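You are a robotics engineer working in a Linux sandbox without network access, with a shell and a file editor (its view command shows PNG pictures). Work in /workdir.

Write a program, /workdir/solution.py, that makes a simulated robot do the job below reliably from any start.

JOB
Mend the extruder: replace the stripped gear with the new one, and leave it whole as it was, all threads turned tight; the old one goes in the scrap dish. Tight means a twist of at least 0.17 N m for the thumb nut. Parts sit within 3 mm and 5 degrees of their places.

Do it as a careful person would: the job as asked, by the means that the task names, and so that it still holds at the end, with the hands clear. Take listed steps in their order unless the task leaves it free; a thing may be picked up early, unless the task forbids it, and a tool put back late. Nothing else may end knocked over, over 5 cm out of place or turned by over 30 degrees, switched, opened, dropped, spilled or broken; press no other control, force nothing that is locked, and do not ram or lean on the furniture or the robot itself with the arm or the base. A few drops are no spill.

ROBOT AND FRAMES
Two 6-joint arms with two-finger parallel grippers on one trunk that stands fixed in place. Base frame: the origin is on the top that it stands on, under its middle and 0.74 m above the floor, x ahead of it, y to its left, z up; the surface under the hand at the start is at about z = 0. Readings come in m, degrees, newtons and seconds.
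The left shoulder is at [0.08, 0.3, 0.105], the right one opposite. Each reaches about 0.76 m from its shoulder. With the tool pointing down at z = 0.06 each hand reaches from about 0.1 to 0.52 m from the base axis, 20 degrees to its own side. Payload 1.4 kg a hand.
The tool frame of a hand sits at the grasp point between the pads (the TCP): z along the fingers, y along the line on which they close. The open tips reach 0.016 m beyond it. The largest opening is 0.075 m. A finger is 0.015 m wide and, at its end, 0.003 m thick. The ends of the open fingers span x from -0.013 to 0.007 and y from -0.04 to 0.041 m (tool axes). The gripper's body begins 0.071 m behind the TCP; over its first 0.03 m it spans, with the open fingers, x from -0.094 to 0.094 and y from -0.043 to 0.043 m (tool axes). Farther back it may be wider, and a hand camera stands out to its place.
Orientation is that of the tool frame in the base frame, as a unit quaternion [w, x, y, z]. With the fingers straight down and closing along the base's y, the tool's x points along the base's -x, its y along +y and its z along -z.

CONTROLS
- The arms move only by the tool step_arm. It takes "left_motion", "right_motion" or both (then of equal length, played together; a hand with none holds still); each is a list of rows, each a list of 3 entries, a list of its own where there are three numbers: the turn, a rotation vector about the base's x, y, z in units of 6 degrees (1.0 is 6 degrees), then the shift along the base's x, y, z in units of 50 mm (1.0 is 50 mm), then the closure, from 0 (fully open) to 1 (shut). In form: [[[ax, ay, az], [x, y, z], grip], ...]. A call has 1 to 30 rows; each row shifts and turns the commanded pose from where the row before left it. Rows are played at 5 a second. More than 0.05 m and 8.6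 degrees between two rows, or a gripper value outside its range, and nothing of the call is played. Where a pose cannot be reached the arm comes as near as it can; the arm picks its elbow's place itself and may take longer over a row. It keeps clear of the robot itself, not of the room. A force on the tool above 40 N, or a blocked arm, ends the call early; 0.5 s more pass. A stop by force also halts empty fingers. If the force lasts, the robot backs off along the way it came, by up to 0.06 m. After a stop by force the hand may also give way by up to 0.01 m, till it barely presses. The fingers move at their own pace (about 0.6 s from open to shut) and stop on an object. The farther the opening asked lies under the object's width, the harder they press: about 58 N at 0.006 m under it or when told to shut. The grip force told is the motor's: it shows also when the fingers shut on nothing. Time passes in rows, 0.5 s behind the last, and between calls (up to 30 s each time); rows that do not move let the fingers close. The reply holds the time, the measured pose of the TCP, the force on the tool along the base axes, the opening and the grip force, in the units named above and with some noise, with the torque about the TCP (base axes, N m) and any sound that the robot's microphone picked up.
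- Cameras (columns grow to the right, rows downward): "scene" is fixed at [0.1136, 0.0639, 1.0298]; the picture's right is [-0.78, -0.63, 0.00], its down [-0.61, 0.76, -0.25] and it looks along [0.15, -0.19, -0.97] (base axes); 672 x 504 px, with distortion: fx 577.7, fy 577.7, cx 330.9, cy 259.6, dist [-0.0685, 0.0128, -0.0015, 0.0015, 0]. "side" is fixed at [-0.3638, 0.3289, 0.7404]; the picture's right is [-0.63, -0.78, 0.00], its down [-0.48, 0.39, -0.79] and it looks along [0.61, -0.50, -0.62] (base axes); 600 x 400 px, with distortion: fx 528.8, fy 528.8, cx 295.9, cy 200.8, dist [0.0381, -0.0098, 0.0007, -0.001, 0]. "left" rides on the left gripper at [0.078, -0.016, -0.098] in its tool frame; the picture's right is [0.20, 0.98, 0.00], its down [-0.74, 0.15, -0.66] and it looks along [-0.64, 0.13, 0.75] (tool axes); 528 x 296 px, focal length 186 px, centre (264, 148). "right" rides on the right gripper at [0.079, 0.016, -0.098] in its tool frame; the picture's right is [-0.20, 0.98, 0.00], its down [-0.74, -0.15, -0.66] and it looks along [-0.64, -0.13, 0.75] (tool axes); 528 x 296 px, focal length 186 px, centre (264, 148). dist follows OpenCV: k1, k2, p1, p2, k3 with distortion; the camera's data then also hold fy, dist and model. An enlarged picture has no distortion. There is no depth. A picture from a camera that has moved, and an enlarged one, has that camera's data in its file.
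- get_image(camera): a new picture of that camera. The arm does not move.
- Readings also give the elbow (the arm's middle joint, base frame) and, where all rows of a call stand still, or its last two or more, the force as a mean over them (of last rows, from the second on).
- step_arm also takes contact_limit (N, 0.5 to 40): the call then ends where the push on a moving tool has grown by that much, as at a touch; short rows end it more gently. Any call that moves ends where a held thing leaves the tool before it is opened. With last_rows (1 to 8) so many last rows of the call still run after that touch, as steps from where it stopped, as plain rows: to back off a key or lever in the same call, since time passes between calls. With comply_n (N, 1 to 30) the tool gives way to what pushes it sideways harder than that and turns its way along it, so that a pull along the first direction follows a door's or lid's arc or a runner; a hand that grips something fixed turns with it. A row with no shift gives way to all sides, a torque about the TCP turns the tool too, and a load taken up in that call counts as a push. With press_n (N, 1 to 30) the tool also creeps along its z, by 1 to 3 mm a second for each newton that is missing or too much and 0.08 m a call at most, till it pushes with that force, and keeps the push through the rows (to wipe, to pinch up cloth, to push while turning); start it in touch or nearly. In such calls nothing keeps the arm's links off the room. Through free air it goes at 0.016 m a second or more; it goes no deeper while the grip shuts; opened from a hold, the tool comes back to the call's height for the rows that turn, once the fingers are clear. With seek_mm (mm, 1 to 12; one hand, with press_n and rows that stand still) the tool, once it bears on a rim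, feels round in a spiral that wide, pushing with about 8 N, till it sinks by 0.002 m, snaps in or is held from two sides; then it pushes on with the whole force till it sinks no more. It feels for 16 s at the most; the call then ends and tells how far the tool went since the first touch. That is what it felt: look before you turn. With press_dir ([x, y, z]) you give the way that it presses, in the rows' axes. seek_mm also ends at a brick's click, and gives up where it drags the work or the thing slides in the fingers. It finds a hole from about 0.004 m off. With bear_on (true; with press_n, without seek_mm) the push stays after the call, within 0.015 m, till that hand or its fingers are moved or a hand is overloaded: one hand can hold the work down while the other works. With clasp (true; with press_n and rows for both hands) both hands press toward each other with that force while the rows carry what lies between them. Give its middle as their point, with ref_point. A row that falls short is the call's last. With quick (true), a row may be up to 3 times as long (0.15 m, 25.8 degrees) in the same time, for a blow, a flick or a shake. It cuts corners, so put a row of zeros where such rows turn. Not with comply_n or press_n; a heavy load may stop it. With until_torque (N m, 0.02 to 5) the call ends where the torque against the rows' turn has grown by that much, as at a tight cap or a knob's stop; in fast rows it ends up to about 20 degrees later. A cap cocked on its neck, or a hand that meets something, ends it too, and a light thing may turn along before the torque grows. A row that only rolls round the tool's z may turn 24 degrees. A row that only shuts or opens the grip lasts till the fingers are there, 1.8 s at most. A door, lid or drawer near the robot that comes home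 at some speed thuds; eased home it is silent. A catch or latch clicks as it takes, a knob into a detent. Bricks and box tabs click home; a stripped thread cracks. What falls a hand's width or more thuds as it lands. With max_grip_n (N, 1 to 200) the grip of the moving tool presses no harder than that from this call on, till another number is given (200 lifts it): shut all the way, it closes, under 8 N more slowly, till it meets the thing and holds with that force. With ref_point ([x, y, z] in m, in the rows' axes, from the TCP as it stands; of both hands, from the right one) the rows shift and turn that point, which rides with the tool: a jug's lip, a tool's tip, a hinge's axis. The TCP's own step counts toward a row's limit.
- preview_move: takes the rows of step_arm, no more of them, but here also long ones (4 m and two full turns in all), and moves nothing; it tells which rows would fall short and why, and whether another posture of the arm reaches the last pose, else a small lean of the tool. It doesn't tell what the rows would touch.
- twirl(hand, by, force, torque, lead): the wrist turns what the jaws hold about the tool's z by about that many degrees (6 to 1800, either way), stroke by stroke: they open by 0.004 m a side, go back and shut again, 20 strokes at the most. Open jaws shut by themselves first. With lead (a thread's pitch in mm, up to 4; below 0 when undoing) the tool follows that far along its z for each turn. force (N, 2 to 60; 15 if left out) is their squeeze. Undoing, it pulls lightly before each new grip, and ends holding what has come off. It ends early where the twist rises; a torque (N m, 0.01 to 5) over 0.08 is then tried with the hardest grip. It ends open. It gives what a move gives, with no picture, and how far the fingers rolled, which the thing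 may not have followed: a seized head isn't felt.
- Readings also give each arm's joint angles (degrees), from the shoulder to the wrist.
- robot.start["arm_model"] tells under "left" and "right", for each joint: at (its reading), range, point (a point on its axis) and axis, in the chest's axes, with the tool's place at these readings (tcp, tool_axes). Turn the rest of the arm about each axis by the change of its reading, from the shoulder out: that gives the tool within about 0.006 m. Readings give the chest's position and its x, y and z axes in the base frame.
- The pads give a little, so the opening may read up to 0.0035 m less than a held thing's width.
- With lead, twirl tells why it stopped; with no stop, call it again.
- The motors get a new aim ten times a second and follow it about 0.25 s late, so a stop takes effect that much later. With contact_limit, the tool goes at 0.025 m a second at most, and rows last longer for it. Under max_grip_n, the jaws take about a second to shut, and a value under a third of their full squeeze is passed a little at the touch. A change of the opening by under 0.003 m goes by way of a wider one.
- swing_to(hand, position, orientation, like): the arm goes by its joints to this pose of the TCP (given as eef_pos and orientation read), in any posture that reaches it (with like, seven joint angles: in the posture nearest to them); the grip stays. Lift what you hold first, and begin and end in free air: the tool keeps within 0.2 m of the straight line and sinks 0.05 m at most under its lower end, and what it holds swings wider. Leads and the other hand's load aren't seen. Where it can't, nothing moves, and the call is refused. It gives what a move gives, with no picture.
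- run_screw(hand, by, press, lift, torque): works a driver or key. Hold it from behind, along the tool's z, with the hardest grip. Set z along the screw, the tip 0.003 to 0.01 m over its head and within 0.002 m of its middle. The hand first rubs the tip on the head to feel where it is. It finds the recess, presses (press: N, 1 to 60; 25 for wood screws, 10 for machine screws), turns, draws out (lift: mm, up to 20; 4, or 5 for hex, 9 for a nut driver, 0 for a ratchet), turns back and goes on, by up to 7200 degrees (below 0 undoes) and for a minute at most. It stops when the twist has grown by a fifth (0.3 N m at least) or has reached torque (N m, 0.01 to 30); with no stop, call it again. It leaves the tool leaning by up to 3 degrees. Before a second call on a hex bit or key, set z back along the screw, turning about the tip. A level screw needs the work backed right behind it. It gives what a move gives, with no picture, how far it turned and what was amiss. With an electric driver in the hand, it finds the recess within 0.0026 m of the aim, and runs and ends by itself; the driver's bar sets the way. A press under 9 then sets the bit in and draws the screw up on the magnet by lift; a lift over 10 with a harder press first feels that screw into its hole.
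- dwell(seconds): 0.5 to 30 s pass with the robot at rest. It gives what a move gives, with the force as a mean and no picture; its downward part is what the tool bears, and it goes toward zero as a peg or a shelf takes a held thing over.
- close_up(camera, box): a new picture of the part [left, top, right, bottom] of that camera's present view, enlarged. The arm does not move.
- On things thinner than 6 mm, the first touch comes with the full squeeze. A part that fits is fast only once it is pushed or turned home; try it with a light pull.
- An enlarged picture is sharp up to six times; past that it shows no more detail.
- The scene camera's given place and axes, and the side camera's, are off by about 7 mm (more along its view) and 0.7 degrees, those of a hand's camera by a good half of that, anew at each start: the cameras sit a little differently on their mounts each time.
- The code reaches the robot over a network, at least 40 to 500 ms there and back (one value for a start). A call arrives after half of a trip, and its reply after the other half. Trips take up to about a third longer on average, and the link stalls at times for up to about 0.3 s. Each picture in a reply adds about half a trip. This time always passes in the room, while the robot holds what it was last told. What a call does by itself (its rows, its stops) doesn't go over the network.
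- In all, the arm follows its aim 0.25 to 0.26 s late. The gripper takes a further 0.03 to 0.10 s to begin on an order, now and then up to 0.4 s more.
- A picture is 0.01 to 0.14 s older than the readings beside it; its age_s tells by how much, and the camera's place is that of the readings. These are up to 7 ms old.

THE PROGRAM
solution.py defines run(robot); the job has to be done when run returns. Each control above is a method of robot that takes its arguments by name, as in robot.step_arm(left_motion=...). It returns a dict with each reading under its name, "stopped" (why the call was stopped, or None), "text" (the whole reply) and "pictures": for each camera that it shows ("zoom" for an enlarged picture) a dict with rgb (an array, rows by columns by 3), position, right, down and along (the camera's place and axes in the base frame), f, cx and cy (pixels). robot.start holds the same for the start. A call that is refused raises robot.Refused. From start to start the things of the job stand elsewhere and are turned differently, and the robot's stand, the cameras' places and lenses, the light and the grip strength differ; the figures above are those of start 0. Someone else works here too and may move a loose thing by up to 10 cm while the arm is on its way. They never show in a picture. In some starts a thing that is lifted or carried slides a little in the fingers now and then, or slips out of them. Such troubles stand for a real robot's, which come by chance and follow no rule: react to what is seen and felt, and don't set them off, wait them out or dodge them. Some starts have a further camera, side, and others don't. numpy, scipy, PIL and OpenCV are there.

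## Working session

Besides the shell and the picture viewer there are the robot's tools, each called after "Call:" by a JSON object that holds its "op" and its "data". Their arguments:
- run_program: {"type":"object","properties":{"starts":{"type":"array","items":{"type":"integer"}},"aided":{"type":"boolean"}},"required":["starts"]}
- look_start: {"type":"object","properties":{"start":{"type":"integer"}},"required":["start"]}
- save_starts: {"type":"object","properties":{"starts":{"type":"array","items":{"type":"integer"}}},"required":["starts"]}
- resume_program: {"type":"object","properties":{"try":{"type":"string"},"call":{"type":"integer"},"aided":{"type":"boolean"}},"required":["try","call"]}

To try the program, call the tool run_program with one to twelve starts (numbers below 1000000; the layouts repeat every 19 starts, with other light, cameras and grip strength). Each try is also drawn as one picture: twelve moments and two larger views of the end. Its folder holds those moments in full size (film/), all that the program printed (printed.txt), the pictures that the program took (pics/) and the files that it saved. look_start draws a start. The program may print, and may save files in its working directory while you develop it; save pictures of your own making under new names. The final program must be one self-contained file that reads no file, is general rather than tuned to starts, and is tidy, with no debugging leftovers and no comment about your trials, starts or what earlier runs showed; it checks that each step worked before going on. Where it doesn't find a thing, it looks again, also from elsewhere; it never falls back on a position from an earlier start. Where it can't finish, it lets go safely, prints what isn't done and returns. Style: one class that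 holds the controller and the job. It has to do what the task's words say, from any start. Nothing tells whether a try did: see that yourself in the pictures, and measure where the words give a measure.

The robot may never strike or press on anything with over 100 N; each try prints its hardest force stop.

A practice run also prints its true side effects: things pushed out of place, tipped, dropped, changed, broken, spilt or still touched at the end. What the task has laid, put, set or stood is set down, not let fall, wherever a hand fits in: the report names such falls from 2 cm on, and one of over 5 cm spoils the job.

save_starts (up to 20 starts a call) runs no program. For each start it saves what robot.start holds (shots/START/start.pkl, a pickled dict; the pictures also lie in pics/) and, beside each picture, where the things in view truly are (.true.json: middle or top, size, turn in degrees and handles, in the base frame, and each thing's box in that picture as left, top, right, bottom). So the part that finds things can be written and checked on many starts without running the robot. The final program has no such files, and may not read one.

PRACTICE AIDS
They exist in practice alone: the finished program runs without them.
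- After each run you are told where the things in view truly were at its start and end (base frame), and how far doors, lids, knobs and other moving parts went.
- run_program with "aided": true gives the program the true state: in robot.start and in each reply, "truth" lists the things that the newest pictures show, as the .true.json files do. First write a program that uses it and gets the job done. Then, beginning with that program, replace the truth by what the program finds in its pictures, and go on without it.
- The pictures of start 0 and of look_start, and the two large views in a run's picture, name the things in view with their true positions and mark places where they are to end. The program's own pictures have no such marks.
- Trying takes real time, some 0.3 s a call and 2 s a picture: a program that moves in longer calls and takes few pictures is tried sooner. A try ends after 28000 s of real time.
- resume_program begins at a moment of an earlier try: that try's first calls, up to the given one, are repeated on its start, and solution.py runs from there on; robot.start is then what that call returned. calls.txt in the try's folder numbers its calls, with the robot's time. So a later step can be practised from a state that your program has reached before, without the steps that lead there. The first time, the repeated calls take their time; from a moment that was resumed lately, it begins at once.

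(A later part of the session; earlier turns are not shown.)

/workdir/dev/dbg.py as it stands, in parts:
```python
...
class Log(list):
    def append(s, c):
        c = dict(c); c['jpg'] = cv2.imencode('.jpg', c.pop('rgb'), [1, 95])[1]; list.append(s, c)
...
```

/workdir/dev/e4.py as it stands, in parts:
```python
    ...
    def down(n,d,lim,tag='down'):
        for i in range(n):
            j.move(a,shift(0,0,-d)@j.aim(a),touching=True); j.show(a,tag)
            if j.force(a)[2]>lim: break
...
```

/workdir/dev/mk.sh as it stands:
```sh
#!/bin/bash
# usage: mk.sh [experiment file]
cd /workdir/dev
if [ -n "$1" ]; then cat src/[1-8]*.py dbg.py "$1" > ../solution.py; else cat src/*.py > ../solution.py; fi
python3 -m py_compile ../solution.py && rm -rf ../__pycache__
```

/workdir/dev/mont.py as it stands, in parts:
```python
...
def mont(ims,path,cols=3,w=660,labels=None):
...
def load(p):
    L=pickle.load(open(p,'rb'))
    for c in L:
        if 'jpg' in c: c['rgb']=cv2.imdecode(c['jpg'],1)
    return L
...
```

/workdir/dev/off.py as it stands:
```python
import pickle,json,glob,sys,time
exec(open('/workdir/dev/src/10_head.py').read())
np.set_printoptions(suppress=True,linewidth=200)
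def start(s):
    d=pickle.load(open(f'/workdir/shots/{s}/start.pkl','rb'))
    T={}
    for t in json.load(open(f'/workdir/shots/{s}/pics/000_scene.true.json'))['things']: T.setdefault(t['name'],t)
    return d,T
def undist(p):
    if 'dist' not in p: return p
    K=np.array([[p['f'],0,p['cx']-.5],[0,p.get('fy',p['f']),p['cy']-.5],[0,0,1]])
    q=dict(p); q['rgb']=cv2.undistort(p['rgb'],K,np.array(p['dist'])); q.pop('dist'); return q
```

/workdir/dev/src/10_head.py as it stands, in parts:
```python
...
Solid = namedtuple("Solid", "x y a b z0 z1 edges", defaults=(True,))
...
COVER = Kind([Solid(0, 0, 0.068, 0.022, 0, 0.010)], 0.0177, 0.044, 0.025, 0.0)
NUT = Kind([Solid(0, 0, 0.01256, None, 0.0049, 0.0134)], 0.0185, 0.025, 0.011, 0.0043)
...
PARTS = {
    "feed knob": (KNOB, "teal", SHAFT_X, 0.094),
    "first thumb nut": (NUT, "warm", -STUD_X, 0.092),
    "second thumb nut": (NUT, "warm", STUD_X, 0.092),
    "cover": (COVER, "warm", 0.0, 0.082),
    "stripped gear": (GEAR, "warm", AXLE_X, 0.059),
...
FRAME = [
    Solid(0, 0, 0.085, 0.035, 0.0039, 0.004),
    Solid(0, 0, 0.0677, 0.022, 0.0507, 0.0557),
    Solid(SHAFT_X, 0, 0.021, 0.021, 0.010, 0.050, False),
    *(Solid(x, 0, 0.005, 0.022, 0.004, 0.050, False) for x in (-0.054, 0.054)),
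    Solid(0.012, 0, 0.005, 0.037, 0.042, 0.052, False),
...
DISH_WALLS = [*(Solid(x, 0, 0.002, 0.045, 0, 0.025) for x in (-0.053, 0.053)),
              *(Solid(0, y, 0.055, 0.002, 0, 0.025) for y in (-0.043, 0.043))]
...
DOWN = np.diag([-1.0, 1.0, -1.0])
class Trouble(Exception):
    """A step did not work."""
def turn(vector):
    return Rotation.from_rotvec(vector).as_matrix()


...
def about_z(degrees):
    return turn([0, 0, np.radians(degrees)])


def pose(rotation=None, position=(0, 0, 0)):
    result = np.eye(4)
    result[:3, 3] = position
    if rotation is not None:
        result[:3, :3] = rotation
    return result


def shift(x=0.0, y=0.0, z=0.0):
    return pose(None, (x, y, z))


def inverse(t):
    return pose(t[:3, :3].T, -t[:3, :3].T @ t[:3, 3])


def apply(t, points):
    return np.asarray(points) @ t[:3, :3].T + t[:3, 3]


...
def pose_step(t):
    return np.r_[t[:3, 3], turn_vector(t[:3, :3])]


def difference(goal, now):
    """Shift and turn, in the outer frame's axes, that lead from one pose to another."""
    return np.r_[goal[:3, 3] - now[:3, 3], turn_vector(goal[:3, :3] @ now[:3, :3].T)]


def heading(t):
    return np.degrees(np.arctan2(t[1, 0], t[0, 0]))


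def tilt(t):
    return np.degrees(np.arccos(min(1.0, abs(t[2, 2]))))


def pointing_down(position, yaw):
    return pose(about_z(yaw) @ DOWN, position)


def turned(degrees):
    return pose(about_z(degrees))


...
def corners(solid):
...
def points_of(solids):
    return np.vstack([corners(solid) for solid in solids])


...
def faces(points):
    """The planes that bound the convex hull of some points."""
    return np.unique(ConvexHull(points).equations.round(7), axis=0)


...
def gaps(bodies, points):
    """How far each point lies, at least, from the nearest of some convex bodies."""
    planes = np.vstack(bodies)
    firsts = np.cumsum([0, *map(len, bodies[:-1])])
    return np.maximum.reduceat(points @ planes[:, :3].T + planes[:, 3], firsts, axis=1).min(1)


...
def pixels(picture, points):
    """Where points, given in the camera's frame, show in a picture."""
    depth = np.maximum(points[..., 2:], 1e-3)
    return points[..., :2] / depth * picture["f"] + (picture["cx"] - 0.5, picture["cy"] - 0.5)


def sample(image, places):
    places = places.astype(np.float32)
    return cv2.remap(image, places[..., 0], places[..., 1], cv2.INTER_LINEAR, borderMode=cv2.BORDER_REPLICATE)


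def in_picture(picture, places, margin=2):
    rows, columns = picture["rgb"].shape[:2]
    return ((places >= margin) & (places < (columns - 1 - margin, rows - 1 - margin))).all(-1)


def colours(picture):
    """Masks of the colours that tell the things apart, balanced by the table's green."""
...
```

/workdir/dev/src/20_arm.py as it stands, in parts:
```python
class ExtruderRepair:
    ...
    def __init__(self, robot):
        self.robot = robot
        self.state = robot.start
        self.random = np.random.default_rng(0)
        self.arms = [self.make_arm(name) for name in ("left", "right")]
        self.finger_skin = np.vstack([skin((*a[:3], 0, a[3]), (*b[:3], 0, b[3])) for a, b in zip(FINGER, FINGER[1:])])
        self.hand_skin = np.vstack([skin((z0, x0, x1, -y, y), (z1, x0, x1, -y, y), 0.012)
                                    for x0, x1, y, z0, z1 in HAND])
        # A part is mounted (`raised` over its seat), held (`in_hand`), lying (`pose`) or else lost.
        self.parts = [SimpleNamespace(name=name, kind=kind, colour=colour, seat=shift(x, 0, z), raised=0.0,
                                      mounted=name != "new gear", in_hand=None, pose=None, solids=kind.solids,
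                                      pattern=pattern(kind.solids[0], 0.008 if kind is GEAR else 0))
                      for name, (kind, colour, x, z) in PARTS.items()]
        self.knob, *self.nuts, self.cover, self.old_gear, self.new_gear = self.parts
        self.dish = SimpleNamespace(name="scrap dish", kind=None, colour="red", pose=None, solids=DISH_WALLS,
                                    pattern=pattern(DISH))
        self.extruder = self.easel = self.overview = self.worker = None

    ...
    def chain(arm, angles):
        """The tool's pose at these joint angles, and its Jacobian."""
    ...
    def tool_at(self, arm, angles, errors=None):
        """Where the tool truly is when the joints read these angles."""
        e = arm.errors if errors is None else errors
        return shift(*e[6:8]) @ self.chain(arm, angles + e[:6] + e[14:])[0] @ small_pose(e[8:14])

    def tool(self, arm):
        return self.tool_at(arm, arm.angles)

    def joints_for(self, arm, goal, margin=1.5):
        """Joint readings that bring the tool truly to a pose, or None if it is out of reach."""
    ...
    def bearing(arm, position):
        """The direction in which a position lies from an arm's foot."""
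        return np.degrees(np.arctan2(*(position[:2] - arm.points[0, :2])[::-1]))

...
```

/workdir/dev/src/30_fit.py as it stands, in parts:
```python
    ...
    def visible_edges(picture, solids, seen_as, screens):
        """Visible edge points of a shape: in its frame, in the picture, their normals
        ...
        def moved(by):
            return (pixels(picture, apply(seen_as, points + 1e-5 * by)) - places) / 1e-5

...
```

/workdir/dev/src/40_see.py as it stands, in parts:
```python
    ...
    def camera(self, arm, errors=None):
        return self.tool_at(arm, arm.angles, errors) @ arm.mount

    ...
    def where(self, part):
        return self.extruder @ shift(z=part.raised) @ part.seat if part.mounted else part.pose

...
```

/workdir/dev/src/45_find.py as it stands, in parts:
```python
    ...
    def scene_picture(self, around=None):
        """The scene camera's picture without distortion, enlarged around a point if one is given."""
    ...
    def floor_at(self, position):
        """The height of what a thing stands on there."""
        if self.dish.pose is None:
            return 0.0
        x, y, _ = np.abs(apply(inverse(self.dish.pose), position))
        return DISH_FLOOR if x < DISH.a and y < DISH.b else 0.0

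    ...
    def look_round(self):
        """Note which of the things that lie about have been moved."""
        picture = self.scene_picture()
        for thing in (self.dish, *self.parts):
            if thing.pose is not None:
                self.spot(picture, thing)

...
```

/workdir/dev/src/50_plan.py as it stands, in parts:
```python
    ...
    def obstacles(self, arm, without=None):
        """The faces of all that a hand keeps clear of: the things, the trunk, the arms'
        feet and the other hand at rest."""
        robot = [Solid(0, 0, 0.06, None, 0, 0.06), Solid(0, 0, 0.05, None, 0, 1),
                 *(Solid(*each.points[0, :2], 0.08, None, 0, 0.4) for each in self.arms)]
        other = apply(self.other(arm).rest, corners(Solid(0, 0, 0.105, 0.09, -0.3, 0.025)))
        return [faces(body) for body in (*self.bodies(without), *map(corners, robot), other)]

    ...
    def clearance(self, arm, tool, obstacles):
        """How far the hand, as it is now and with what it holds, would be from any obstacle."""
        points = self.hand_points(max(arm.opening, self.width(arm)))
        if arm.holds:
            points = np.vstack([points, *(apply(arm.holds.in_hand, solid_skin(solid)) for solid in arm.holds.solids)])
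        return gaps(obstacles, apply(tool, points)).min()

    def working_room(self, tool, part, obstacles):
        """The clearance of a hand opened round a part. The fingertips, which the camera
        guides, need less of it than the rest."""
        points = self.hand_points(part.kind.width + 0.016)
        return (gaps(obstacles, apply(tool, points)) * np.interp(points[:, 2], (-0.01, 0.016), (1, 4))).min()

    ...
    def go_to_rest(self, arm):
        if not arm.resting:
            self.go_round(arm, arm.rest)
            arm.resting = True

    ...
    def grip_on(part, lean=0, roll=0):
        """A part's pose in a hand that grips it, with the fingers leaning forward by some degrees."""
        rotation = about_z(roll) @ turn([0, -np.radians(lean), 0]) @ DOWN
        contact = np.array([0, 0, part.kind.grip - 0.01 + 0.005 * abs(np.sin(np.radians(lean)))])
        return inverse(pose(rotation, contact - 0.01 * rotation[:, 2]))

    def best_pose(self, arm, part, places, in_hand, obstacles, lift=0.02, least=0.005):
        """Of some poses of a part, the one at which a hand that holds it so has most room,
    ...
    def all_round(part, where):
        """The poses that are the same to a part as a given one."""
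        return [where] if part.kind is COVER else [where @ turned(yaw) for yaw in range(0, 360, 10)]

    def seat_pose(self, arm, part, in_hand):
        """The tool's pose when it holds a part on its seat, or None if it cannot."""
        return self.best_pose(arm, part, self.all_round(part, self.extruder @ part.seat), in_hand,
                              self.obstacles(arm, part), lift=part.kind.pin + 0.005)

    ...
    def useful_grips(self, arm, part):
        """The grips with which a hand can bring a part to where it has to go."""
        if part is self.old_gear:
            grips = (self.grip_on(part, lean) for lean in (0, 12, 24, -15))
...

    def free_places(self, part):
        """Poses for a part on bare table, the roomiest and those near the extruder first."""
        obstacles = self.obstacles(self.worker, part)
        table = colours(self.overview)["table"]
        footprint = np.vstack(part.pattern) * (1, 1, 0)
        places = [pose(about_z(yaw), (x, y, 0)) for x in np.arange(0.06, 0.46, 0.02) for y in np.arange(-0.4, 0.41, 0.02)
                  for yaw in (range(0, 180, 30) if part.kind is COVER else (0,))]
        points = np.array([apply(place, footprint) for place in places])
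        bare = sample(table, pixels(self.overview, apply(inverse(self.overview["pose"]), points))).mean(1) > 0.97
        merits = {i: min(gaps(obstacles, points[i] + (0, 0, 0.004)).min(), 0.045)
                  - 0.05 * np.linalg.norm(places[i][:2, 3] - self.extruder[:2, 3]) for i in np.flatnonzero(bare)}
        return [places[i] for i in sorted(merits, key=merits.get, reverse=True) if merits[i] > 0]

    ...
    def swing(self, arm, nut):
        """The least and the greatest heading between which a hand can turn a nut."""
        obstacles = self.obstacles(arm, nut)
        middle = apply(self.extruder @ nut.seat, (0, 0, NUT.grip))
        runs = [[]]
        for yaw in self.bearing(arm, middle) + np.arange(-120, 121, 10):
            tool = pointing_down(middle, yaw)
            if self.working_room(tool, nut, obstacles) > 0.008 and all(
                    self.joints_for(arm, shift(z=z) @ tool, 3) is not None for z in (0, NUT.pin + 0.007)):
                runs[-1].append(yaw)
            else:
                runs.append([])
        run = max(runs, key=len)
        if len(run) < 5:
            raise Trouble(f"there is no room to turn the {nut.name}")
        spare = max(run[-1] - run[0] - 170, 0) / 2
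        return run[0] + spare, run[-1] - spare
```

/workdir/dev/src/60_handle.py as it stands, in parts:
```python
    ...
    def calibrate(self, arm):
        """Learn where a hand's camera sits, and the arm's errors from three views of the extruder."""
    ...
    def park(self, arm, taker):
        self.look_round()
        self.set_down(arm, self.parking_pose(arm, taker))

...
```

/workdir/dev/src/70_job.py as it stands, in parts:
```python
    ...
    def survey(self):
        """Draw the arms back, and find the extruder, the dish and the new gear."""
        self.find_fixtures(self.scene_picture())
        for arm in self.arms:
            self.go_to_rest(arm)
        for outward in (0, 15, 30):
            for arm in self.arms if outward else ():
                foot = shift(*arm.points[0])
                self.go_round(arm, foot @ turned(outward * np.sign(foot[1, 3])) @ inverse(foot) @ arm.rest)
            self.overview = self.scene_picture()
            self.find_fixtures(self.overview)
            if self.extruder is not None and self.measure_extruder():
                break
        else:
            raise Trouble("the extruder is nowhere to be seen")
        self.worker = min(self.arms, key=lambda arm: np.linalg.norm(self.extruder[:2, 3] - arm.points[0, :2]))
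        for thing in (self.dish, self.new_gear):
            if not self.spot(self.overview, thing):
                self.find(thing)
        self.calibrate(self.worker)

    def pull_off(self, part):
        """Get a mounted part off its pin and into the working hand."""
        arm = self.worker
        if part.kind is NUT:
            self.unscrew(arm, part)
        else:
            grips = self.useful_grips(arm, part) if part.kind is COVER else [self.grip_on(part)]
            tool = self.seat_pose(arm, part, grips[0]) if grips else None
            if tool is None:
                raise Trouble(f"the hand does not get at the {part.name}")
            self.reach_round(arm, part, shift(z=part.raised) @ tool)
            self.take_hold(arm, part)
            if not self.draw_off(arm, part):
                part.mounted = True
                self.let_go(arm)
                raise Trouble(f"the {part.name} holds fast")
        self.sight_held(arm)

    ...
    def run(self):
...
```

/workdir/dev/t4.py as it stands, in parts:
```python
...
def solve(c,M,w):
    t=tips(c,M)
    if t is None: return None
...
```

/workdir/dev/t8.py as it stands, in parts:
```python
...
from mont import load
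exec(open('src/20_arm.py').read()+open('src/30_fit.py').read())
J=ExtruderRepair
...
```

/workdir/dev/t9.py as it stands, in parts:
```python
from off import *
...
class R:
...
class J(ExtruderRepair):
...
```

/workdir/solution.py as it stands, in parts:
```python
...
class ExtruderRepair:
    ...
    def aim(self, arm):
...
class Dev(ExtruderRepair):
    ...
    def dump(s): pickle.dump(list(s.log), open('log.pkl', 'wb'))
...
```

View /tmp/a.png

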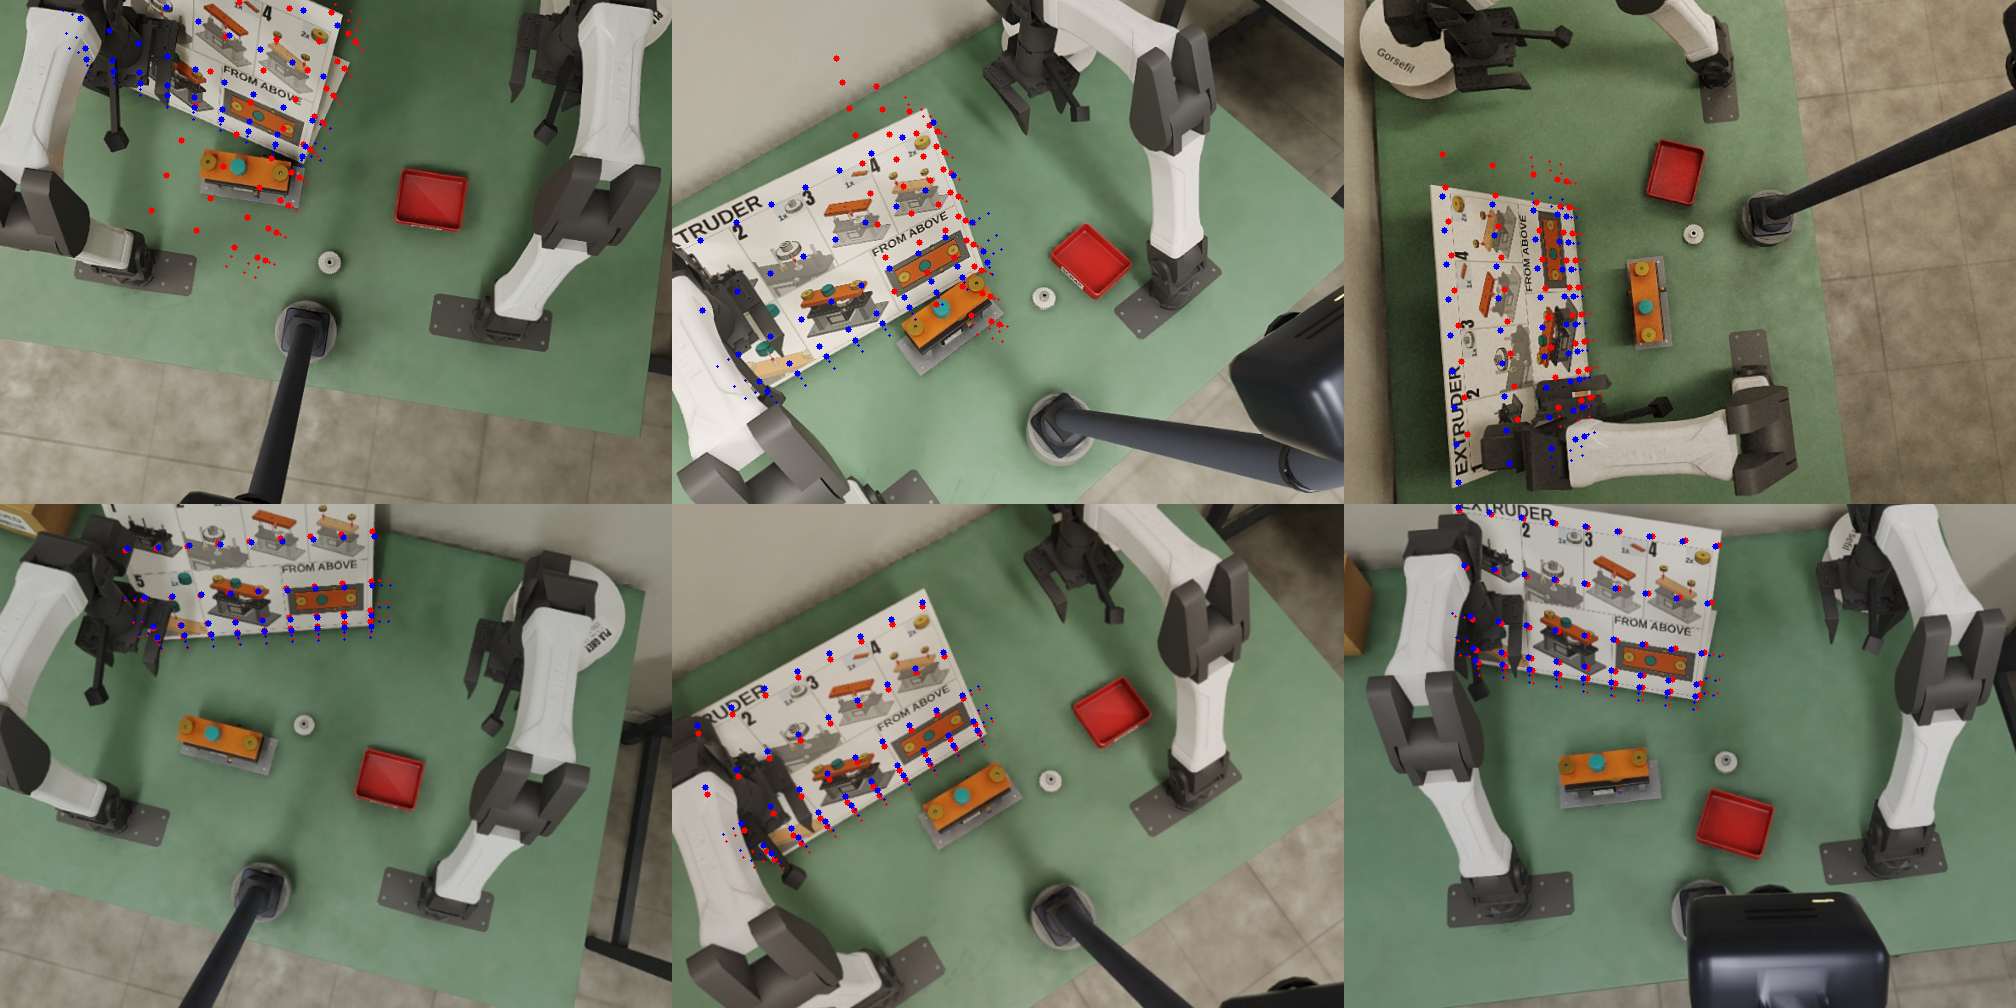

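```bash
cd /workdir/dev; python3 - <<'E'
import re
p='src/70_job.py'; s=open(p).read()
s=s.replace("""        self.find_fixtures(self.scene_picture())
        for arm in self.arms:
            self.go_to_rest(arm)
        for outward""","""        for arm in self.arms:
            self.go_to_rest(arm)
        for outward""")
open(p,'w').write(s)
E
cat > dry.py <<'E'
from t9 import *
import traceback
class Refused(Exception): pass
class Dry(ExtruderRepair):
    def __init__(s,n):
        d,T=start(n); r=R(d); r.Refused=Refused; super().__init__(r); s.T=T; s.rows=0; s.calls=0; s.minroom=[]; s.notes=[]; s.down={}
    def P(s,name,z=0): return pose(about_z(s.T[name]['yaw']),(*s.T[name]['centre'][:2],z))
    def find_fixtures(s,p): s.easel=s.P('leaflet'); s.extruder=s.P('extruder cover')
    def measure_extruder(s): return True
    def spot(s,p,t):
        if t.pose is None: t.pose=s.P(t.name)
        return True
    def look_round(s): pass
    def hand_picture(s,*a): return None
    def find_fingertips(s,a): return True
    def sight_extruder(s,arm,without=None):
        pl=pixels(arm.lens,apply(inverse(s.camera(arm))@s.extruder,points_of(FRAME)))
        v=in_picture(arm.lens,pl).mean()
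        if v<0.7: s.notes.append(f'view{v:.2f}')
    def sight_lying(s,*a): pass
    def sight_held(s,*a): pass
    def sight_mounted(s,arm,part): return True
    def width(s,arm):
        for p in s.parts:
            w=s.tool(arm)@p.in_hand if arm.holds is p else s.where(p)
            if w is not None and np.linalg.norm(apply(w,(0,0,p.kind.grip))-s.tool(arm)[:3,3])<0.007: return max(arm.opening,p.kind.width-0.001)
        return arm.opening
    def push(s,arm):
        p=arm.holds
        if not p: return 0
        w=s.aim(arm)@p.in_hand; z=s.floor_at(w[:3,3])
        if np.linalg.norm((inverse(s.extruder@p.seat)@w)[:2,3])<0.005: z=p.seat[2,3]+p.kind.stop
        return max(0,z-w[2,3])*2300
    def held_height(s,arm,part): return max(super().held_height(arm,part),part.kind.stop)
    def twist(s,arm):
        return 0.5 if any(p.mounted and p.raised<1e-4 and np.linalg.norm(s.where(p)[:2,3]-s.tool(arm)[:2,3])<0.01 for p in s.nuts) else 0
    def play(s,arm,steps,rest=0,**o):
        arm.resting=False; s.calls+=1; s.rows+=len(steps)+rest+3
        now=s.chain(arm,arm.aim)[0]; q=arm.aim
        for st in steps:
            assert np.linalg.norm(st[:3])<0.05*(3 if o.get('quick') else 1) and np.linalg.norm(st[3:])<(0.45 if o.get('quick') else 0.15),st
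            now=pose(turn(st[3:])@now[:3,:3],now[:3,3]+st[:3])
            for _ in range(6):
                a,J=s.chain(arm,q); q=q+np.linalg.solve(J.T@J+1e-7*np.eye(6),J.T@difference(now,a))
            cam=(now@arm.mount)[:2,3]; dd=np.linalg.norm(cam-arm.points[0,:2])
            if dd<0.1: s.notes.append(f'cam{dd:.3f}')
        arm.angles=q
        return False
    def go_round(s,arm,goal):
        f=s.follow; obs=s.obstacles(arm)
        def g(arm,way,**k):
            st=[a+(b-a)*k for a,b in zip([arm.aim,*way],way) for k in np.linspace(0,1,12)[1:]]
            s.minroom.append(min(s.clearance(arm,s.tool_at(arm,q),obs) for q in st)); return f(arm,way,**k)
        s.follow=g
        try: super().go_round(arm,goal)
        finally: del s.follow
    def set_down(s,arm,tool):
        p=arm.holds; super().set_down(arm,tool); s.notes.append(f"{arm.name[0]}:{p.name.split()[0]}@{(p.pose[:2,3]*100).round().astype(int).tolist()}")
    def swing(s,arm,nut):
        r=super().swing(arm,nut); k=f'sw{r[1]-r[0]:.0f}'
        s.down[nut.name]=k; return r
    def back_off(s,p): raise SystemError('trouble')
out=[]
def print(*a):
    t=' '.join(map(str,a))
    if not t.startswith(('Done','The ')): out.append(t)
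import builtins
for n in (map(int,sys.argv[1:]) if sys.argv[1:] else range(19)):
    j=Dry(n); t=time.time(); out.clear()
    try: j.run()
    except SystemError: pass
    except Exception: traceback.print_exc()
    builtins.print(n,out,f'{j.rows/5:.0f}s calls{j.calls} cpu{time.time()-t:.0f} room{min(j.minroom)*1000:.0f}',list(j.down.values()),' '.join(dict.fromkeys(j.notes)),flush=True)
E
timeout 550 python3 dry.py 0 1 2
```

```text
Traceback (most recent call last):
  File "/workdir/dev/dry.py", line 70, in <module>
    try: j.run()
         ~~~~~^^
  File "<string>", line 1262, in run
  File "<string>", line 1237, in attempt
  File "<string>", line 1102, in survey
  File "<string>", line 746, in go_to_rest
  File "/workdir/dev/dry.py", line 55, in go_round
    try: super().go_round(arm,goal)
         ~~~~~~~~~~~~~~~~^^^^^^^^^^
  File "<string>", line 728, in go_round
  File "<string>", line 679, in clearance
  File "/workdir/dev/dry.py", line 25, in width
    w=s.tool(arm)@p.in_hand if arm.holds is p else s.where(p)
                                                   ~~~~~~~^^^
  File "<string>", line 415, in where
ValueError: matmul: Input operand 0 does not have enough dimensions (has 0, gufunc core with signature (n?,k),(k,m?)->(n?,m?) requires 1)
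Traceback (most recent call last):
  File "/workdir/dev/dry.py", line 73, in <module>
    builtins.print(n,out,f'{j.rows/5:.0f}s calls{j.calls} cpu{time.time()-t:.0f} room{min(j.minroom)*1000:.0f}',list(j.down.values()),' '.join(dict.fromkeys(j.notes)),flush=True)
                                                                                      ~~~^^^^^^^^^^^
ValueError: min() iterable argument is empty
```

```bash
cd /workdir/dev; sed -i 's/^    def width(s,arm):/    def width(s,arm):\n        if s.extruder is None: return arm.opening/' dry.py; export OMP_NUM_THREADS=1 OPENBLAS_NUM_THREADS=1; timeout 550 python3 dry.py 0 1 2
```

```text
Done: find the things.
Done: take off the feed knob.
Done: take off the first thumb nut.
Done: take off the second thumb nut.
Done: take off the cover.
Done: put the stripped gear in the scrap dish.
Done: put on the new gear.
Done: put on the cover.
The first thumb nut is tight, at 0.50 N m on the wrist.
Done: put on the first thumb nut.
The second thumb nut is tight, at 0.50 N m on the wrist.
Done: put on the second thumb nut.
Done: put on the feed knob.
Done: draw the hands clear.
0 [] 733s calls370 cpu32 room5 ['sw170', 'sw80'] l:feed@[8, 10] l:first@[24, 20] l:second@[32, 22] l:cover@[36, 30] l:stripped@[22, -13] view0.62 view0.65 view0.67 view0.68
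Done: find the things.
Done: take off the feed knob.
Done: take off the first thumb nut.
Done: take off the second thumb nut.
Done: take off the cover.
Done: put the stripped gear in the scrap dish.
Done: put on the new gear.
Done: put on the cover.
The first thumb nut is tight, at 0.50 N m on the wrist.
Done: put on the first thumb nut.
The second thumb nut is tight, at 0.50 N m on the wrist.
Done: put on the second thumb nut.
Done: put on the feed knob.
Done: draw the hands clear.
1 [] 692s calls324 cpu42 room5 ['sw170', 'sw170'] l:feed@[34, 16] l:first@[36, 8] l:second@[34, 24] l:cover@[24, 36] l:stripped@[24, -15] view0.69
Done: find the things.
Done: take off the feed knob.
Done: take off the first thumb nut.
Done: take off the second thumb nut.
Trouble: no clear way leads the left hand to [ 0.12  -0.1    0.038].
2 [] 269s calls111 cpu24 room8 ['sw170', 'sw170'] l:feed@[8, 12] l:first@[24, -4] l:second@[26, 30]
```

```bash
cd /workdir/dev; sed -i 's/^import builtins/import builtins,t9; t9.print=print/' dry.py; export OMP_NUM_THREADS=1 OPENBLAS_NUM_THREADS=1; (timeout 570 python3 dry.py 3 4 5 6 7 8 9 10 > /tmp/d1.txt 2>&1 &) ; timeout 560 python3 dry.py 11 12 13 14 15 16 17 18 > /tmp/d2.txt 2>&1; sleep 5; cat /tmp/d1.txt /tmp/d2.txt; python3 - <<'E'
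from off import *
for n in range(19):
    d,T=start(n); print(n,*[(k[:5],*(np.array(T[k]['centre'][:2])*1000).round().astype(int).tolist(),round(T[k]['yaw'])) for k in ('extruder cover','new gear','scrap dish','leaflet')])
E
```

```text
3 [] 772s calls390 cpu57 room5 ['sw170', 'sw80'] l:feed@[12, -6] l:first@[8, 10] l:second@[24, 20] l:cover@[14, 12] l:stripped@[30, -14] r:stripped@[24, -27] view0.62 view0.68 view0.69
4 [] 786s calls390 cpu52 room5 ['sw170', 'sw80'] l:feed@[34, 6] l:first@[12, -6] l:second@[34, 14] l:cover@[24, 24] l:stripped@[12, 10] r:stripped@[19, -22] view0.62 view0.67 view0.69
5 ['Trouble: no clear way leads the left hand to [ 0.06  -0.12   0.046].'] 318s calls151 cpu30 room6 ['sw170', 'sw80'] l:feed@[12, -6] l:first@[8, 10] l:second@[22, 20] l:cover@[14, 12]
6 ['Trouble: there is no free place for the cover.'] 268s calls111 cpu20 room8 ['sw170', 'sw170'] l:feed@[8, 12] l:first@[26, 28] l:second@[28, -2]
7 [] 677s calls324 cpu43 room5 ['sw170', 'sw170'] l:feed@[34, 22] l:first@[8, 12] l:second@[26, 30] l:cover@[10, -10] l:stripped@[23, -6] view0.68 view0.69
8 [] 695s calls324 cpu47 room5 ['sw170', 'sw170'] l:feed@[8, 12] l:first@[26, 30] l:second@[14, -2] l:cover@[36, 34] l:stripped@[24, -15] view0.68 view0.69
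9 [] 728s calls344 cpu49 room5 ['sw170', 'sw170'] l:feed@[8, 10] l:first@[24, 24] l:second@[34, 22] l:cover@[38, 30] l:stripped@[28, -8] r:stripped@[24, -22] view0.69
11 [] 789s calls390 cpu49 room5 ['sw170', 'sw80'] l:feed@[34, 6] l:first@[12, -6] l:second@[34, 14] l:cover@[24, 24] l:stripped@[31, -9] r:new@[12, 10] view0.62 view0.67 view0.69
12 [] 681s calls324 cpu32 room5 ['sw170', 'sw170'] l:feed@[34, 16] l:first@[34, 24] l:second@[8, 12] l:cover@[30, 30] l:stripped@[14, -7] view0.69
13 [] 727s calls370 cpu42 room5 ['sw170', 'sw80'] l:feed@[8, 10] l:first@[24, 20] l:second@[32, 18] l:cover@[36, 26] l:stripped@[16, -10] view0.62 view0.68 view0.69
14 [] 688s calls324 cpu47 room5 ['sw170', 'sw170'] l:feed@[8, 12] l:first@[26, 30] l:second@[14, -2] l:cover@[26, 40] l:stripped@[24, -15] view0.68 view0.69
15 ['Trouble: there is no free place for the cover.'] 298s calls133 cpu20 room8 ['sw170', 'sw80'] l:feed@[24, 20] l:first@[24, 30] l:second@[32, 32]
16 [] 744s calls386 cpu54 room6 ['sw70', 'sw170'] l:feed@[30, 20] l:first@[30, 2] l:second@[18, -4] l:cover@[24, 34] l:stripped@[10, 9]
17 [] 679s calls324 cpu34 room4 ['sw170', 'sw170'] l:feed@[42, 14] l:first@[26, 30] l:second@[36, 8] l:cover@[22, -8] l:stripped@[10, 9]
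18 ['Trouble: no clear way leads the left hand to [0.185 0.08  0.125].'] 251s calls101 cpu21 room8 ['sw170', 'sw170'] l:feed@[14, -8] l:first@[24, 24] l:second@[6, -12]
0 ('extru', 235, 30, -90) ('new g', 113, -80, -165) ('scrap', 222, -133, -176) ('leafl', 531, -10, -72)
1 ('extru', 235, 130, -90) ('new g', 307, 5, 115) ('scrap', 245, -170, -90) ('leafl', 553, 160, -72)
2 ('extru', 235, 130, -90) ('new g', 117, -20, 33) ('scrap', 245, -170, -90) ('leafl', 423, 226, -105)
3 ('extru', 235, 30, -90) ('new g', 199, -111, 117) ('scrap', 245, -270, -90) ('leafl', 427, 148, -90)
4 ('extru', 235, 30, -90) ('new g', 336, -40, 135) ('scrap', 191, -222, 81) ('leafl', 556, 32, -88)
5 ('extru', 235, 30, -90) ('new g', 180, -123, -168) ('scrap', 181, -228, -175) ('leafl', 404, 119, -96)
6 ('extru', 235, 130, -90) ('new g', 139, 11, 18) ('scrap', 159, -107, 70) ('leafl', 456, 146, -90)
7 ('extru', 235, 130, -90) ('new g', 306, 131, -167) ('scrap', 234, -65, 178) ('leafl', 500, 32, -94)
8 ('extru', 235, 130, -90) ('new g', 271, -34, 140) ('scrap', 245, -170, -90) ('leafl', 424, -2, -90)
9 ('extru', 235, 80, -90) ('new g', 187, -84, 141) ('scrap', 245, -220, -90) ('leafl', 489, -51, -84)
10 ('extru', 235, 30, -90) ('new g', 328, -34, 149) ('scrap', 245, -270, -90) ('leafl', 561, -45, -83)
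11 ('extru', 235, 30, -90) ('new g', 205, -206, -119) ('scrap', 313, -94, 70) ('leafl', 528, 20, -84)
12 ('extru', 235, 130, -90) ('new g', 251, -70, 38) ('scrap', 139, -69, 66) ('leafl', 528, 133, -107)
13 ('extru', 235, 30, -90) ('new g', 351, 94, -64) ('scrap', 164, -103, -123) ('leafl', 549, -98, -103)
14 ('extru', 235, 130, -90) ('new g', 242, -16, 174) ('scrap', 245, -170, -90) ('leafl', 463, 202, -97)
15 ('extru', 235, 30, -90) ('new g', 145, 122, 130) ('scrap', 131, -100, -87) ('leafl', 463, 63, -75)
16 ('extru', 185, 130, -90) ('new g', 314, 117, 17) ('scrap', 102, 87, -92) ('leafl', 503, 137, -74)
17 ('extru', 329, 209, -135) ('new g', 260, 38, -15) ('scrap', 103, 93, -38) ('leafl', 560, -31, -147)
18 ('extru', 185, 80, -90) ('new g', 238, -49, 103) ('scrap', 195, -220, -90) ('leafl', 460, 37, -81)
```

```bash
cd /workdir/dev; python3 - <<'E'
p='src/50_plan.py'; s=open(p).read()
a=s.index('    def free_places'); b=s.index('    def swing')
s=s[:a]+'''    def free_places(self, part, arms):
        """Poses for a part on bare table that some arms get to without passing close by the
        trunk: the roomy ones near the extruder and the working arm first."""
        obstacles = self.obstacles(self.worker, part)
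        if self.kept_free is not None and part is not self.cover:
            obstacles.append(faces(apply(self.kept_free, corners(Solid(0, 0, 0.07, 0.035, 0, 0.02)))))
        spots = np.stack(np.meshgrid(np.arange(0.06, 0.48, 0.02), np.arange(-0.48, 0.49, 0.02)), -1).reshape(-1, 2)
        for arm in arms:
            foot = arm.points[0, :2]
            line = foot + (spots - foot) * np.linspace(0, 1, 20)[:, None, None]
            radius = np.linalg.norm(spots - foot, axis=1)
            spots = spots[(radius > 0.18) & (radius < 0.44) & (np.linalg.norm(line, axis=2).min(0) > 0.115)]
        places = [pose(about_z(yaw), (*spot, 0)) for spot in spots
                  for yaw in (range(0, 180, 30) if part.kind is COVER else (0,))]
        points = np.array([apply(place, np.vstack(part.pattern) * (1, 1, 0)) for place in places])
        bare = sample(self.bare, pixels(self.overview, apply(inverse(self.overview["pose"]), points))).mean(1) > 0.97
        merits = {}
        for i in np.flatnonzero(bare):
            room, spot = gaps(obstacles, points[i] + (0, 0, 0.004)).min(), places[i][:2, 3]
            if room > 0.005:
                merits[i] = (min(room, 0.04) - 0.05 * np.linalg.norm(spot - self.extruder[:2, 3])
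                             - 0.3 * max(np.linalg.norm(spot - self.worker.points[0, :2]) - 0.3, 0))
        return [places[i] for i in sorted(merits, key=merits.get, reverse=True)]

    def parking_pose(self, arm, part, in_hand, taker):
        """The tool's pose for setting a part down where a hand, `taker`, can take it up well."""
        obstacles, takers_obstacles = self.obstacles(arm, part), self.obstacles(taker, part)
        grips, places = self.useful_grips(taker, part), self.free_places(part, (arm, taker))
        for least in (0.018, 0.008):
            for place in places[:150]:
                for where in [place, place @ turned(180)] if part.kind is COVER else [place]:
                    around = self.all_round(part, where)[::2]
                    tool = self.best_pose(arm, part, around, in_hand, obstacles, 0.03, least)
                    if tool is not None and any(self.best_pose(taker, part, around, grip, takers_obstacles, 0.04, least)
                                                is not None for grip in grips):
                        return tool
        raise Trouble(f"there is no free place for the {part.name}")

'''+s[b:]
a=s.index('        runs = [[]]'); b=s.index('        if len(run) < 5')
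s=s[:a]+'''
        def reached(yaw, height):
            return self.joints_for(arm, shift(z=height) @ pointing_down(middle, yaw), 2) is not None

        runs = [[]]
        for yaw in self.bearing(arm, middle) + np.arange(-120, 121, 10):
            if reached(yaw, 0) and reached(yaw, NUT.stop) and self.working_room(
                    pointing_down(middle, yaw), nut, obstacles) > 0.008:
                runs[-1].append(yaw)
            else:
                runs.append([])
        for run in runs:
            while run and not reached(run[-1], NUT.pin + 0.007):
                run.pop()
        run = max(runs, key=len)
'''+s[b:]
s=s.replace('''        spare = max(run[-1] - run[0] - 170, 0) / 2
        return run[0] + spare, run[-1] - spare
''','''        while run[-1] - run[0] > 195 and reached(run[-2], NUT.pin + 0.007):
            run = run[1:-1]
        return run[0], run[-1]
''')
open(p,'w').write(s)

p='src/60_handle.py'; s=open(p).read()
s=s.replace("self.parking_pose(arm, taker))","self.parking_pose(arm, arm.holds, arm.holds.in_hand, taker))")
open(p,'w').write(s)

p='src/45_find.py'; s=open(p).read()
s=s.replace('''        """Note which of the things that lie about have been moved."""
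        picture = self.scene_picture()
''','''        """Note where the table is bare, and which of the things that lie about have been moved."""
        picture = self.scene_picture()
        self.bare = np.maximum(self.bare, colours(picture)["table"])
''')
open(p,'w').write(s)

p='src/20_arm.py'; s=open(p).read()
s=s.replace("self.extruder = self.easel = self.overview = self.worker = None","self.extruder = self.easel = self.overview = self.bare = self.kept_free = self.worker = None")
open(p,'w').write(s)

p='src/70_job.py'; s=open(p).read()
s=s.replace('''        self.calibrate(self.worker)

''','''        self.calibrate(self.worker)
        self.bare = colours(self.overview)["table"]
        self.look_round()
        grip = self.cover_grip()
        self.kept_free = self.parking_pose(self.worker, self.cover, grip, self.worker) @ grip

    def cover_grip(self):
        grips = self.useful_grips(self.worker, self.cover)
        if not grips:
            raise Trouble("the hand does not get at the cover")
        return grips[0]

''')
s=s.replace('''            grips = self.useful_grips(arm, part) if part.kind is COVER else [self.grip_on(part)]
            tool = self.seat_pose(arm, part, grips[0]) if grips else None
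''','''            tool = self.seat_pose(arm, part, self.cover_grip() if part.kind is COVER else self.grip_on(part))
''')
open(p,'w').write(s)
E
sed -i 's/    def look_round(s): pass/    def look_round(s):\n        c=cv2.dilate(s.bare,np.ones((1,1)));  s.bare=s.fakebare()\n    def fakebare(s):\n        m=np.zeros_like(s.bare); q=pixels(s.overview,apply(inverse(s.overview["pose"]),[(0.0,-.45,0),(.5,-.45,0),(.5,.45,0),(0,.45,0)])); cv2.fillConvexPoly(m,q.astype(np.int32),1); m[0]=m[-1]=0; m[:,0]=m[:,-1]=0; return m/' dry.py
export OMP_NUM_THREADS=1 OPENBLAS_NUM_THREADS=1; (timeout 570 python3 dry.py 2 3 5 6 7 10 11 0 > /tmp/d1.txt 2>&1 &) ; timeout 560 python3 dry.py 15 16 17 18 4 8 9 > /tmp/d2.txt 2>&1; sleep 15; cat /tmp/d1.txt /tmp/d2.txt
```

```text
2 [] 800s calls316 cpu56 room5 ['sw180', 'sw180'] l:feed@[8, 12] cam0.076 cam0.064 cam0.077 cam0.079 l:first@[20, -2] l:second@[32, 40] l:cover@[24, 34] l:stripped@[24, -15] view0.68 view0.69
3 [] 804s calls336 cpu54 room4 ['sw180', 'sw180'] l:feed@[14, 12] l:first@[6, 12] l:second@[24, 38] l:cover@[24, 24] l:stripped@[14, -2] r:stripped@[24, -27]
5 [] 845s calls336 cpu70 room4 ['sw180', 'sw180'] l:feed@[14, 12] l:first@[6, 12] l:second@[34, 40] l:cover@[24, 28] l:stripped@[14, -2] r:stripped@[20, -23]
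6 [] 792s calls316 cpu44 room5 ['sw180', 'sw180'] l:feed@[8, 12] cam0.077 cam0.064 cam0.080 l:first@[34, 42] l:second@[26, -2] l:cover@[24, 34] l:stripped@[16, -11] view0.68 view0.69 cam0.076
7 [] 789s calls316 cpu38 room5 ['sw180', 'sw180'] l:feed@[8, 12] cam0.077 cam0.064 cam0.075 cam0.076 cam0.080 l:first@[34, 20] l:second@[24, 40] l:cover@[26, 30] l:stripped@[23, -6] view0.68 view0.69
10 [] 818s calls336 cpu48 room4 ['sw180', 'sw180'] l:feed@[8, 10] l:first@[24, 30] l:second@[32, 30] l:cover@[24, 20] l:stripped@[14, -2] r:stripped@[24, -27]
11 [] 861s calls336 cpu45 room5 ['sw180', 'sw180'] l:feed@[8, 10] l:first@[26, 30] l:second@[34, 30] l:cover@[24, 20] l:stripped@[31, -9] r:new@[14, 12]
0 [] 811s calls316 cpu39 room5 ['sw180', 'sw180'] l:feed@[8, 10] l:first@[26, 30] l:second@[34, 30] l:cover@[24, 20] l:stripped@[22, -13]
15 [] 827s calls316 cpu66 room5 ['sw180', 'sw180'] l:feed@[20, 18] l:first@[8, 10] l:second@[34, 40] l:cover@[24, 32] l:stripped@[13, -10]
16 [] 845s calls382 cpu68 room6 ['sw70', 'sw180'] l:feed@[20, 42] l:first@[34, 38] l:second@[28, 4] l:cover@[26, 30] l:stripped@[10, 9]
17 [] 796s calls316 cpu49 room4 ['sw180', 'sw180'] l:feed@[34, 40] l:first@[20, 42] l:second@[18, 0] l:cover@[24, 30] l:stripped@[10, 9]
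18 [] 851s calls336 cpu52 room5 ['sw180', 'sw180'] l:feed@[36, 30] cam0.074 cam0.061 cam0.075 cam0.062 cam0.077 l:first@[34, 40] l:second@[20, 42] l:cover@[24, 30] l:stripped@[28, 6] r:stripped@[19, -22]
4 [] 852s calls336 cpu59 room4 ['sw180', 'sw180'] l:feed@[8, 10] l:first@[26, 30] l:second@[34, 30] l:cover@[24, 20] l:stripped@[14, -2] r:stripped@[19, -22]
8 [] 759s calls316 cpu39 room5 ['sw180', 'sw180'] l:feed@[8, 12] cam0.077 cam0.065 cam0.078 cam0.080 l:first@[14, 2] l:second@[24, 40] l:cover@[26, 30] l:stripped@[24, -15] view0.68
9 [] 824s calls336 cpu59 room4 ['sw180', 'sw180'] l:feed@[8, 10] cam0.095 l:first@[24, 34] l:second@[32, 34] l:cover@[26, 24] l:stripped@[14, 0] r:stripped@[24, -22] view0.69
```

```bash
cd /workdir/dev; python3 - <<'E'
p='src/50_plan.py'; s=open(p).read()
s=s.replace('''        while run[-1] - run[0] > 195 and reached(run[-2], NUT.pin + 0.007):
            run = run[1:-1]
        return run[0], run[-1]
''','''        while len(run) > 19 and reached(run[-2], NUT.pin + 0.007):
            run = run[1:-1]
        return run[-18:][0], run[-1]
''')
open(p,'w').write(s)
E
cat > dbg.py <<'E'


import pickle, time, os, traceback
import builtins
LOGF = open('log.txt', 'w', buffering=1)
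def log(*a): builtins.print(*a, file=LOGF)
def print(*a):
    log('>>>', *a)
    if not str(a[0]).startswith(('Done', 'The ')): builtins.print(*a)
np.set_printoptions(suppress=True, linewidth=200, legacy='1.25')
def mm(v): return (np.asarray(v) * 1000).round(1)
class Spy:
    def __init__(s, robot, job, start=None):
        s._r = robot; s._j = job; s.start = start or robot.start; s.Refused = robot.Refused; s.n = 0; s.true = {}; s.t = 0
    def __getattr__(s, name):
        def f(**k):
            s.n += 1
            r = getattr(s._r, name)(**k)
            s.t = r.get('time', s.t)
            tr = r.get('truth')
            if isinstance(tr, dict): tr = tr.get('things')
            seen = {}
            for t in tr or []:
                key = t['name'] + '#' * seen.get(t['name'], 0); seen[t['name']] = seen.get(t['name'], 0) + 1
                c = np.array(t.get('centre', (0, 0, 0)))
                if t['name'] == 'thumb nut':
                    old = [v for k2, v in s.true.items() if k2.startswith('thumb nut')]
                    if any(np.linalg.norm(v - c) < 0.0008 for v in old): continue
                if key not in s.true or np.linalg.norm(s.true[key] - c) > 0.0008:
                    log(f'      TRUE {key}', mm(c), {k2: v for k2, v in t.items() if k2 in ('yaw', 'tilt', 'tipped')}); s.true[key] = c
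            return r
        return f
class Dev(ExtruderRepair):
    def __init__(s, robot, ck=None):
        s.pics = open('log.pkl', 'wb'); s.np = 0; s.depth = 0; s.last = None
        d = pickle.load(open(ck, 'rb')) if ck else None
        super().__init__(Spy(robot, s, d.pop('start') if ck else None))
        if ck:
            s.robot.n = d.pop('n'); s.__dict__.update(d)
            for p in s.parts: p.kind = PARTS[p.name][0]; p.solids = p.kind.solids
            s.dish.solids = DISH_WALLS
    def say(s, *a): log(f'#{s.robot.n} {s.robot.t:.0f}s' + ' ' * s.depth, *a)
    def keep(s, picture, tag, **k):
        c = {q: v for q, v in picture.items() if q not in ('rgb', 'truth')} | k | {'tag': f'#{s.robot.n} {tag}', 'jpg': cv2.imencode('.jpg', picture['rgb'], [1, 95])[1]}
        pickle.dump(c, s.pics); s.pics.flush(); s.np += 1; return s.np - 1
    def play(s, arm, steps, rest=0, **o):
        try: return super().play(arm, steps, rest, **o)
        finally:
            l = s.state; h = arm.name; T = s.tool(arm)
            ex = {k: v for k, v in l.items() if not (k.startswith(('left_', 'right_', 'chest', 'left joints', 'right joints')) or k in ('text', 'time', 'pictures', 'stopped', 'truth'))}
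            s.say(f"  . {h[0]}{len(steps)}", mm(T[:3, 3]), f"y{heading(T @ pose(DOWN)):.0f} t{tilt(T):.1f}", 'F', l.get(h + '_mean force', l[h + '_wrist_force']), 'Tz', l[h + '_ft_torque'][2], 'w', l[h + '_width'], round(l[h + '_finger_force']), l['stopped'] or '', ex or '')
    def fit(s, picture, solids, seen_as, doubt, screens=()):
        t = time.process_time(); f = super().fit(picture, solids, seen_as, doubt, screens)
        P = getattr(f, 'pose', seen_as); e = s.visible_edges(picture, solids, P, screens)[0]
        i = s.keep(picture, f"n{len(solids)} sh{f.share:.2f}", fit=([tuple(x) for x in solids], seen_as, doubt, screens), fitted=P, edges=e)
        st = pose_step(inverse(seen_as) @ P)
        s.say(f'  fit[{i}] n{len(solids)} sh{f.share:.2f} e{len(e)}', mm(st[:3]), np.degrees(st[3:]).round(1), f'{time.process_time() - t:.1f}s')
        return f
    def locate(s, picture, *a):
        w, sc = super().locate(picture, *a)
        if picture is not s.last: s.last = picture; s.lasti = s.keep(picture, 'locate')
        s.say(f'  locate[{s.lasti}] {sc:.2f}', None if w is None else (mm(w[:2, 3]), round(heading(w)))); return w, sc
    def hand_picture(s, *a):
        s.hp = super().hand_picture(*a); return s.hp
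    def find_fingertips(s, arm):
        ok = super().find_fingertips(arm); i = s.keep(s.hp, 'tips')
        s.say(f'tips[{i}]', arm.name, ok, mm((arm.mount - arm.nominal_mount)[:3, 3])); return ok
    def sight_held(s, arm):
        super().sight_held(arm); T = arm.holds.in_hand
        s.say('  held', mm(T[:3, 3]), 'axis', np.degrees(T[:2, 2]).round(1), 'at', mm((s.tool(arm) @ T)[:3, 3]))
    def attempt(s, step, *parts):
        s.ckpt(f'{s.robot.n}'); return super().attempt(step, *parts)
    def ckpt(s, name):
        log('CKPT', name)
        def plain(p): return p
        keep = [(p, p.kind, p.solids) for p in (*s.parts, s.dish)]
        for p, _, _ in keep: p.kind = p.solids = None
        pickle.dump({k: v for k, v in s.__dict__.items() if k not in ('robot', 'pics', 'np', 'depth', 'last', 'hp')} | {'n': s.robot.n, 'start': dict(s.robot.start)}, open(f'ck_{name}.pkl', 'wb'))
        for p, k, so in keep: p.kind, p.solids = k, so
def _wrap(name):
    f = getattr(ExtruderRepair, name)
    def g(s, *a, **k):
        s.say(name, *[getattr(x, 'name', None) or (mm(x[:3, 3]) if isinstance(x, np.ndarray) and x.shape == (4, 4) else round(x, 4) if isinstance(x, float) else '') for x in a]); s.depth += 1
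        try: r = f(s, *a, **k)
        finally: s.depth -= 1
        if r is not None and not isinstance(r, SimpleNamespace): s.say(' ', name, '->', round(r, 4) if isinstance(r, float) else r, *[f'raised {x.raised * 1000:.1f}' for x in a if hasattr(x, 'raised')])
        return r
    setattr(Dev, name, g)
for _n in 'calibrate reach_round take_hold let_go pick_up set_down park fetch draw_off unscrew screw_down tighten line_up held_height lead_on lower sight_mounted find look_round swing go_round back_off take_off scrap put_on'.split():
    if hasattr(ExtruderRepair, _n): _wrap(_n)
E
cat > full.py <<'E'
def run(robot):
    try: Dev(robot).run()
    except Exception:
        log(traceback.format_exc()); builtins.print(traceback.format_exc()[-600:])
E
python3 - <<'E'
s=open('/workdir/dev/mont.py').read()
s=s.replace("""    L=pickle.load(open(p,'rb'))
""","""    L=[]; f=open(p,'rb')
    while 1:
        try: L.append(pickle.load(f))
        except Exception: break
""")
open('/workdir/dev/mont.py','w').write(s)
E
./mk.sh full.py; python3 dry.py 2; ls /workdir/runs | tail -3; ls /workdir/runs/$(ls /workdir/runs | tail -1)
```

```text
2 [] 695s calls324 cpu51 room5 ['sw170', 'sw170'] l:feed@[8, 12] l:first@[20, -2] l:second@[32, 40] l:cover@[24, 34] l:stripped@[24, -15] view0.68 view0.69
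013_start95
014_start0
015_start57
calls.txt
film
film.png
log.pkl
log.txt
pics
printed.txt
solution.py
```

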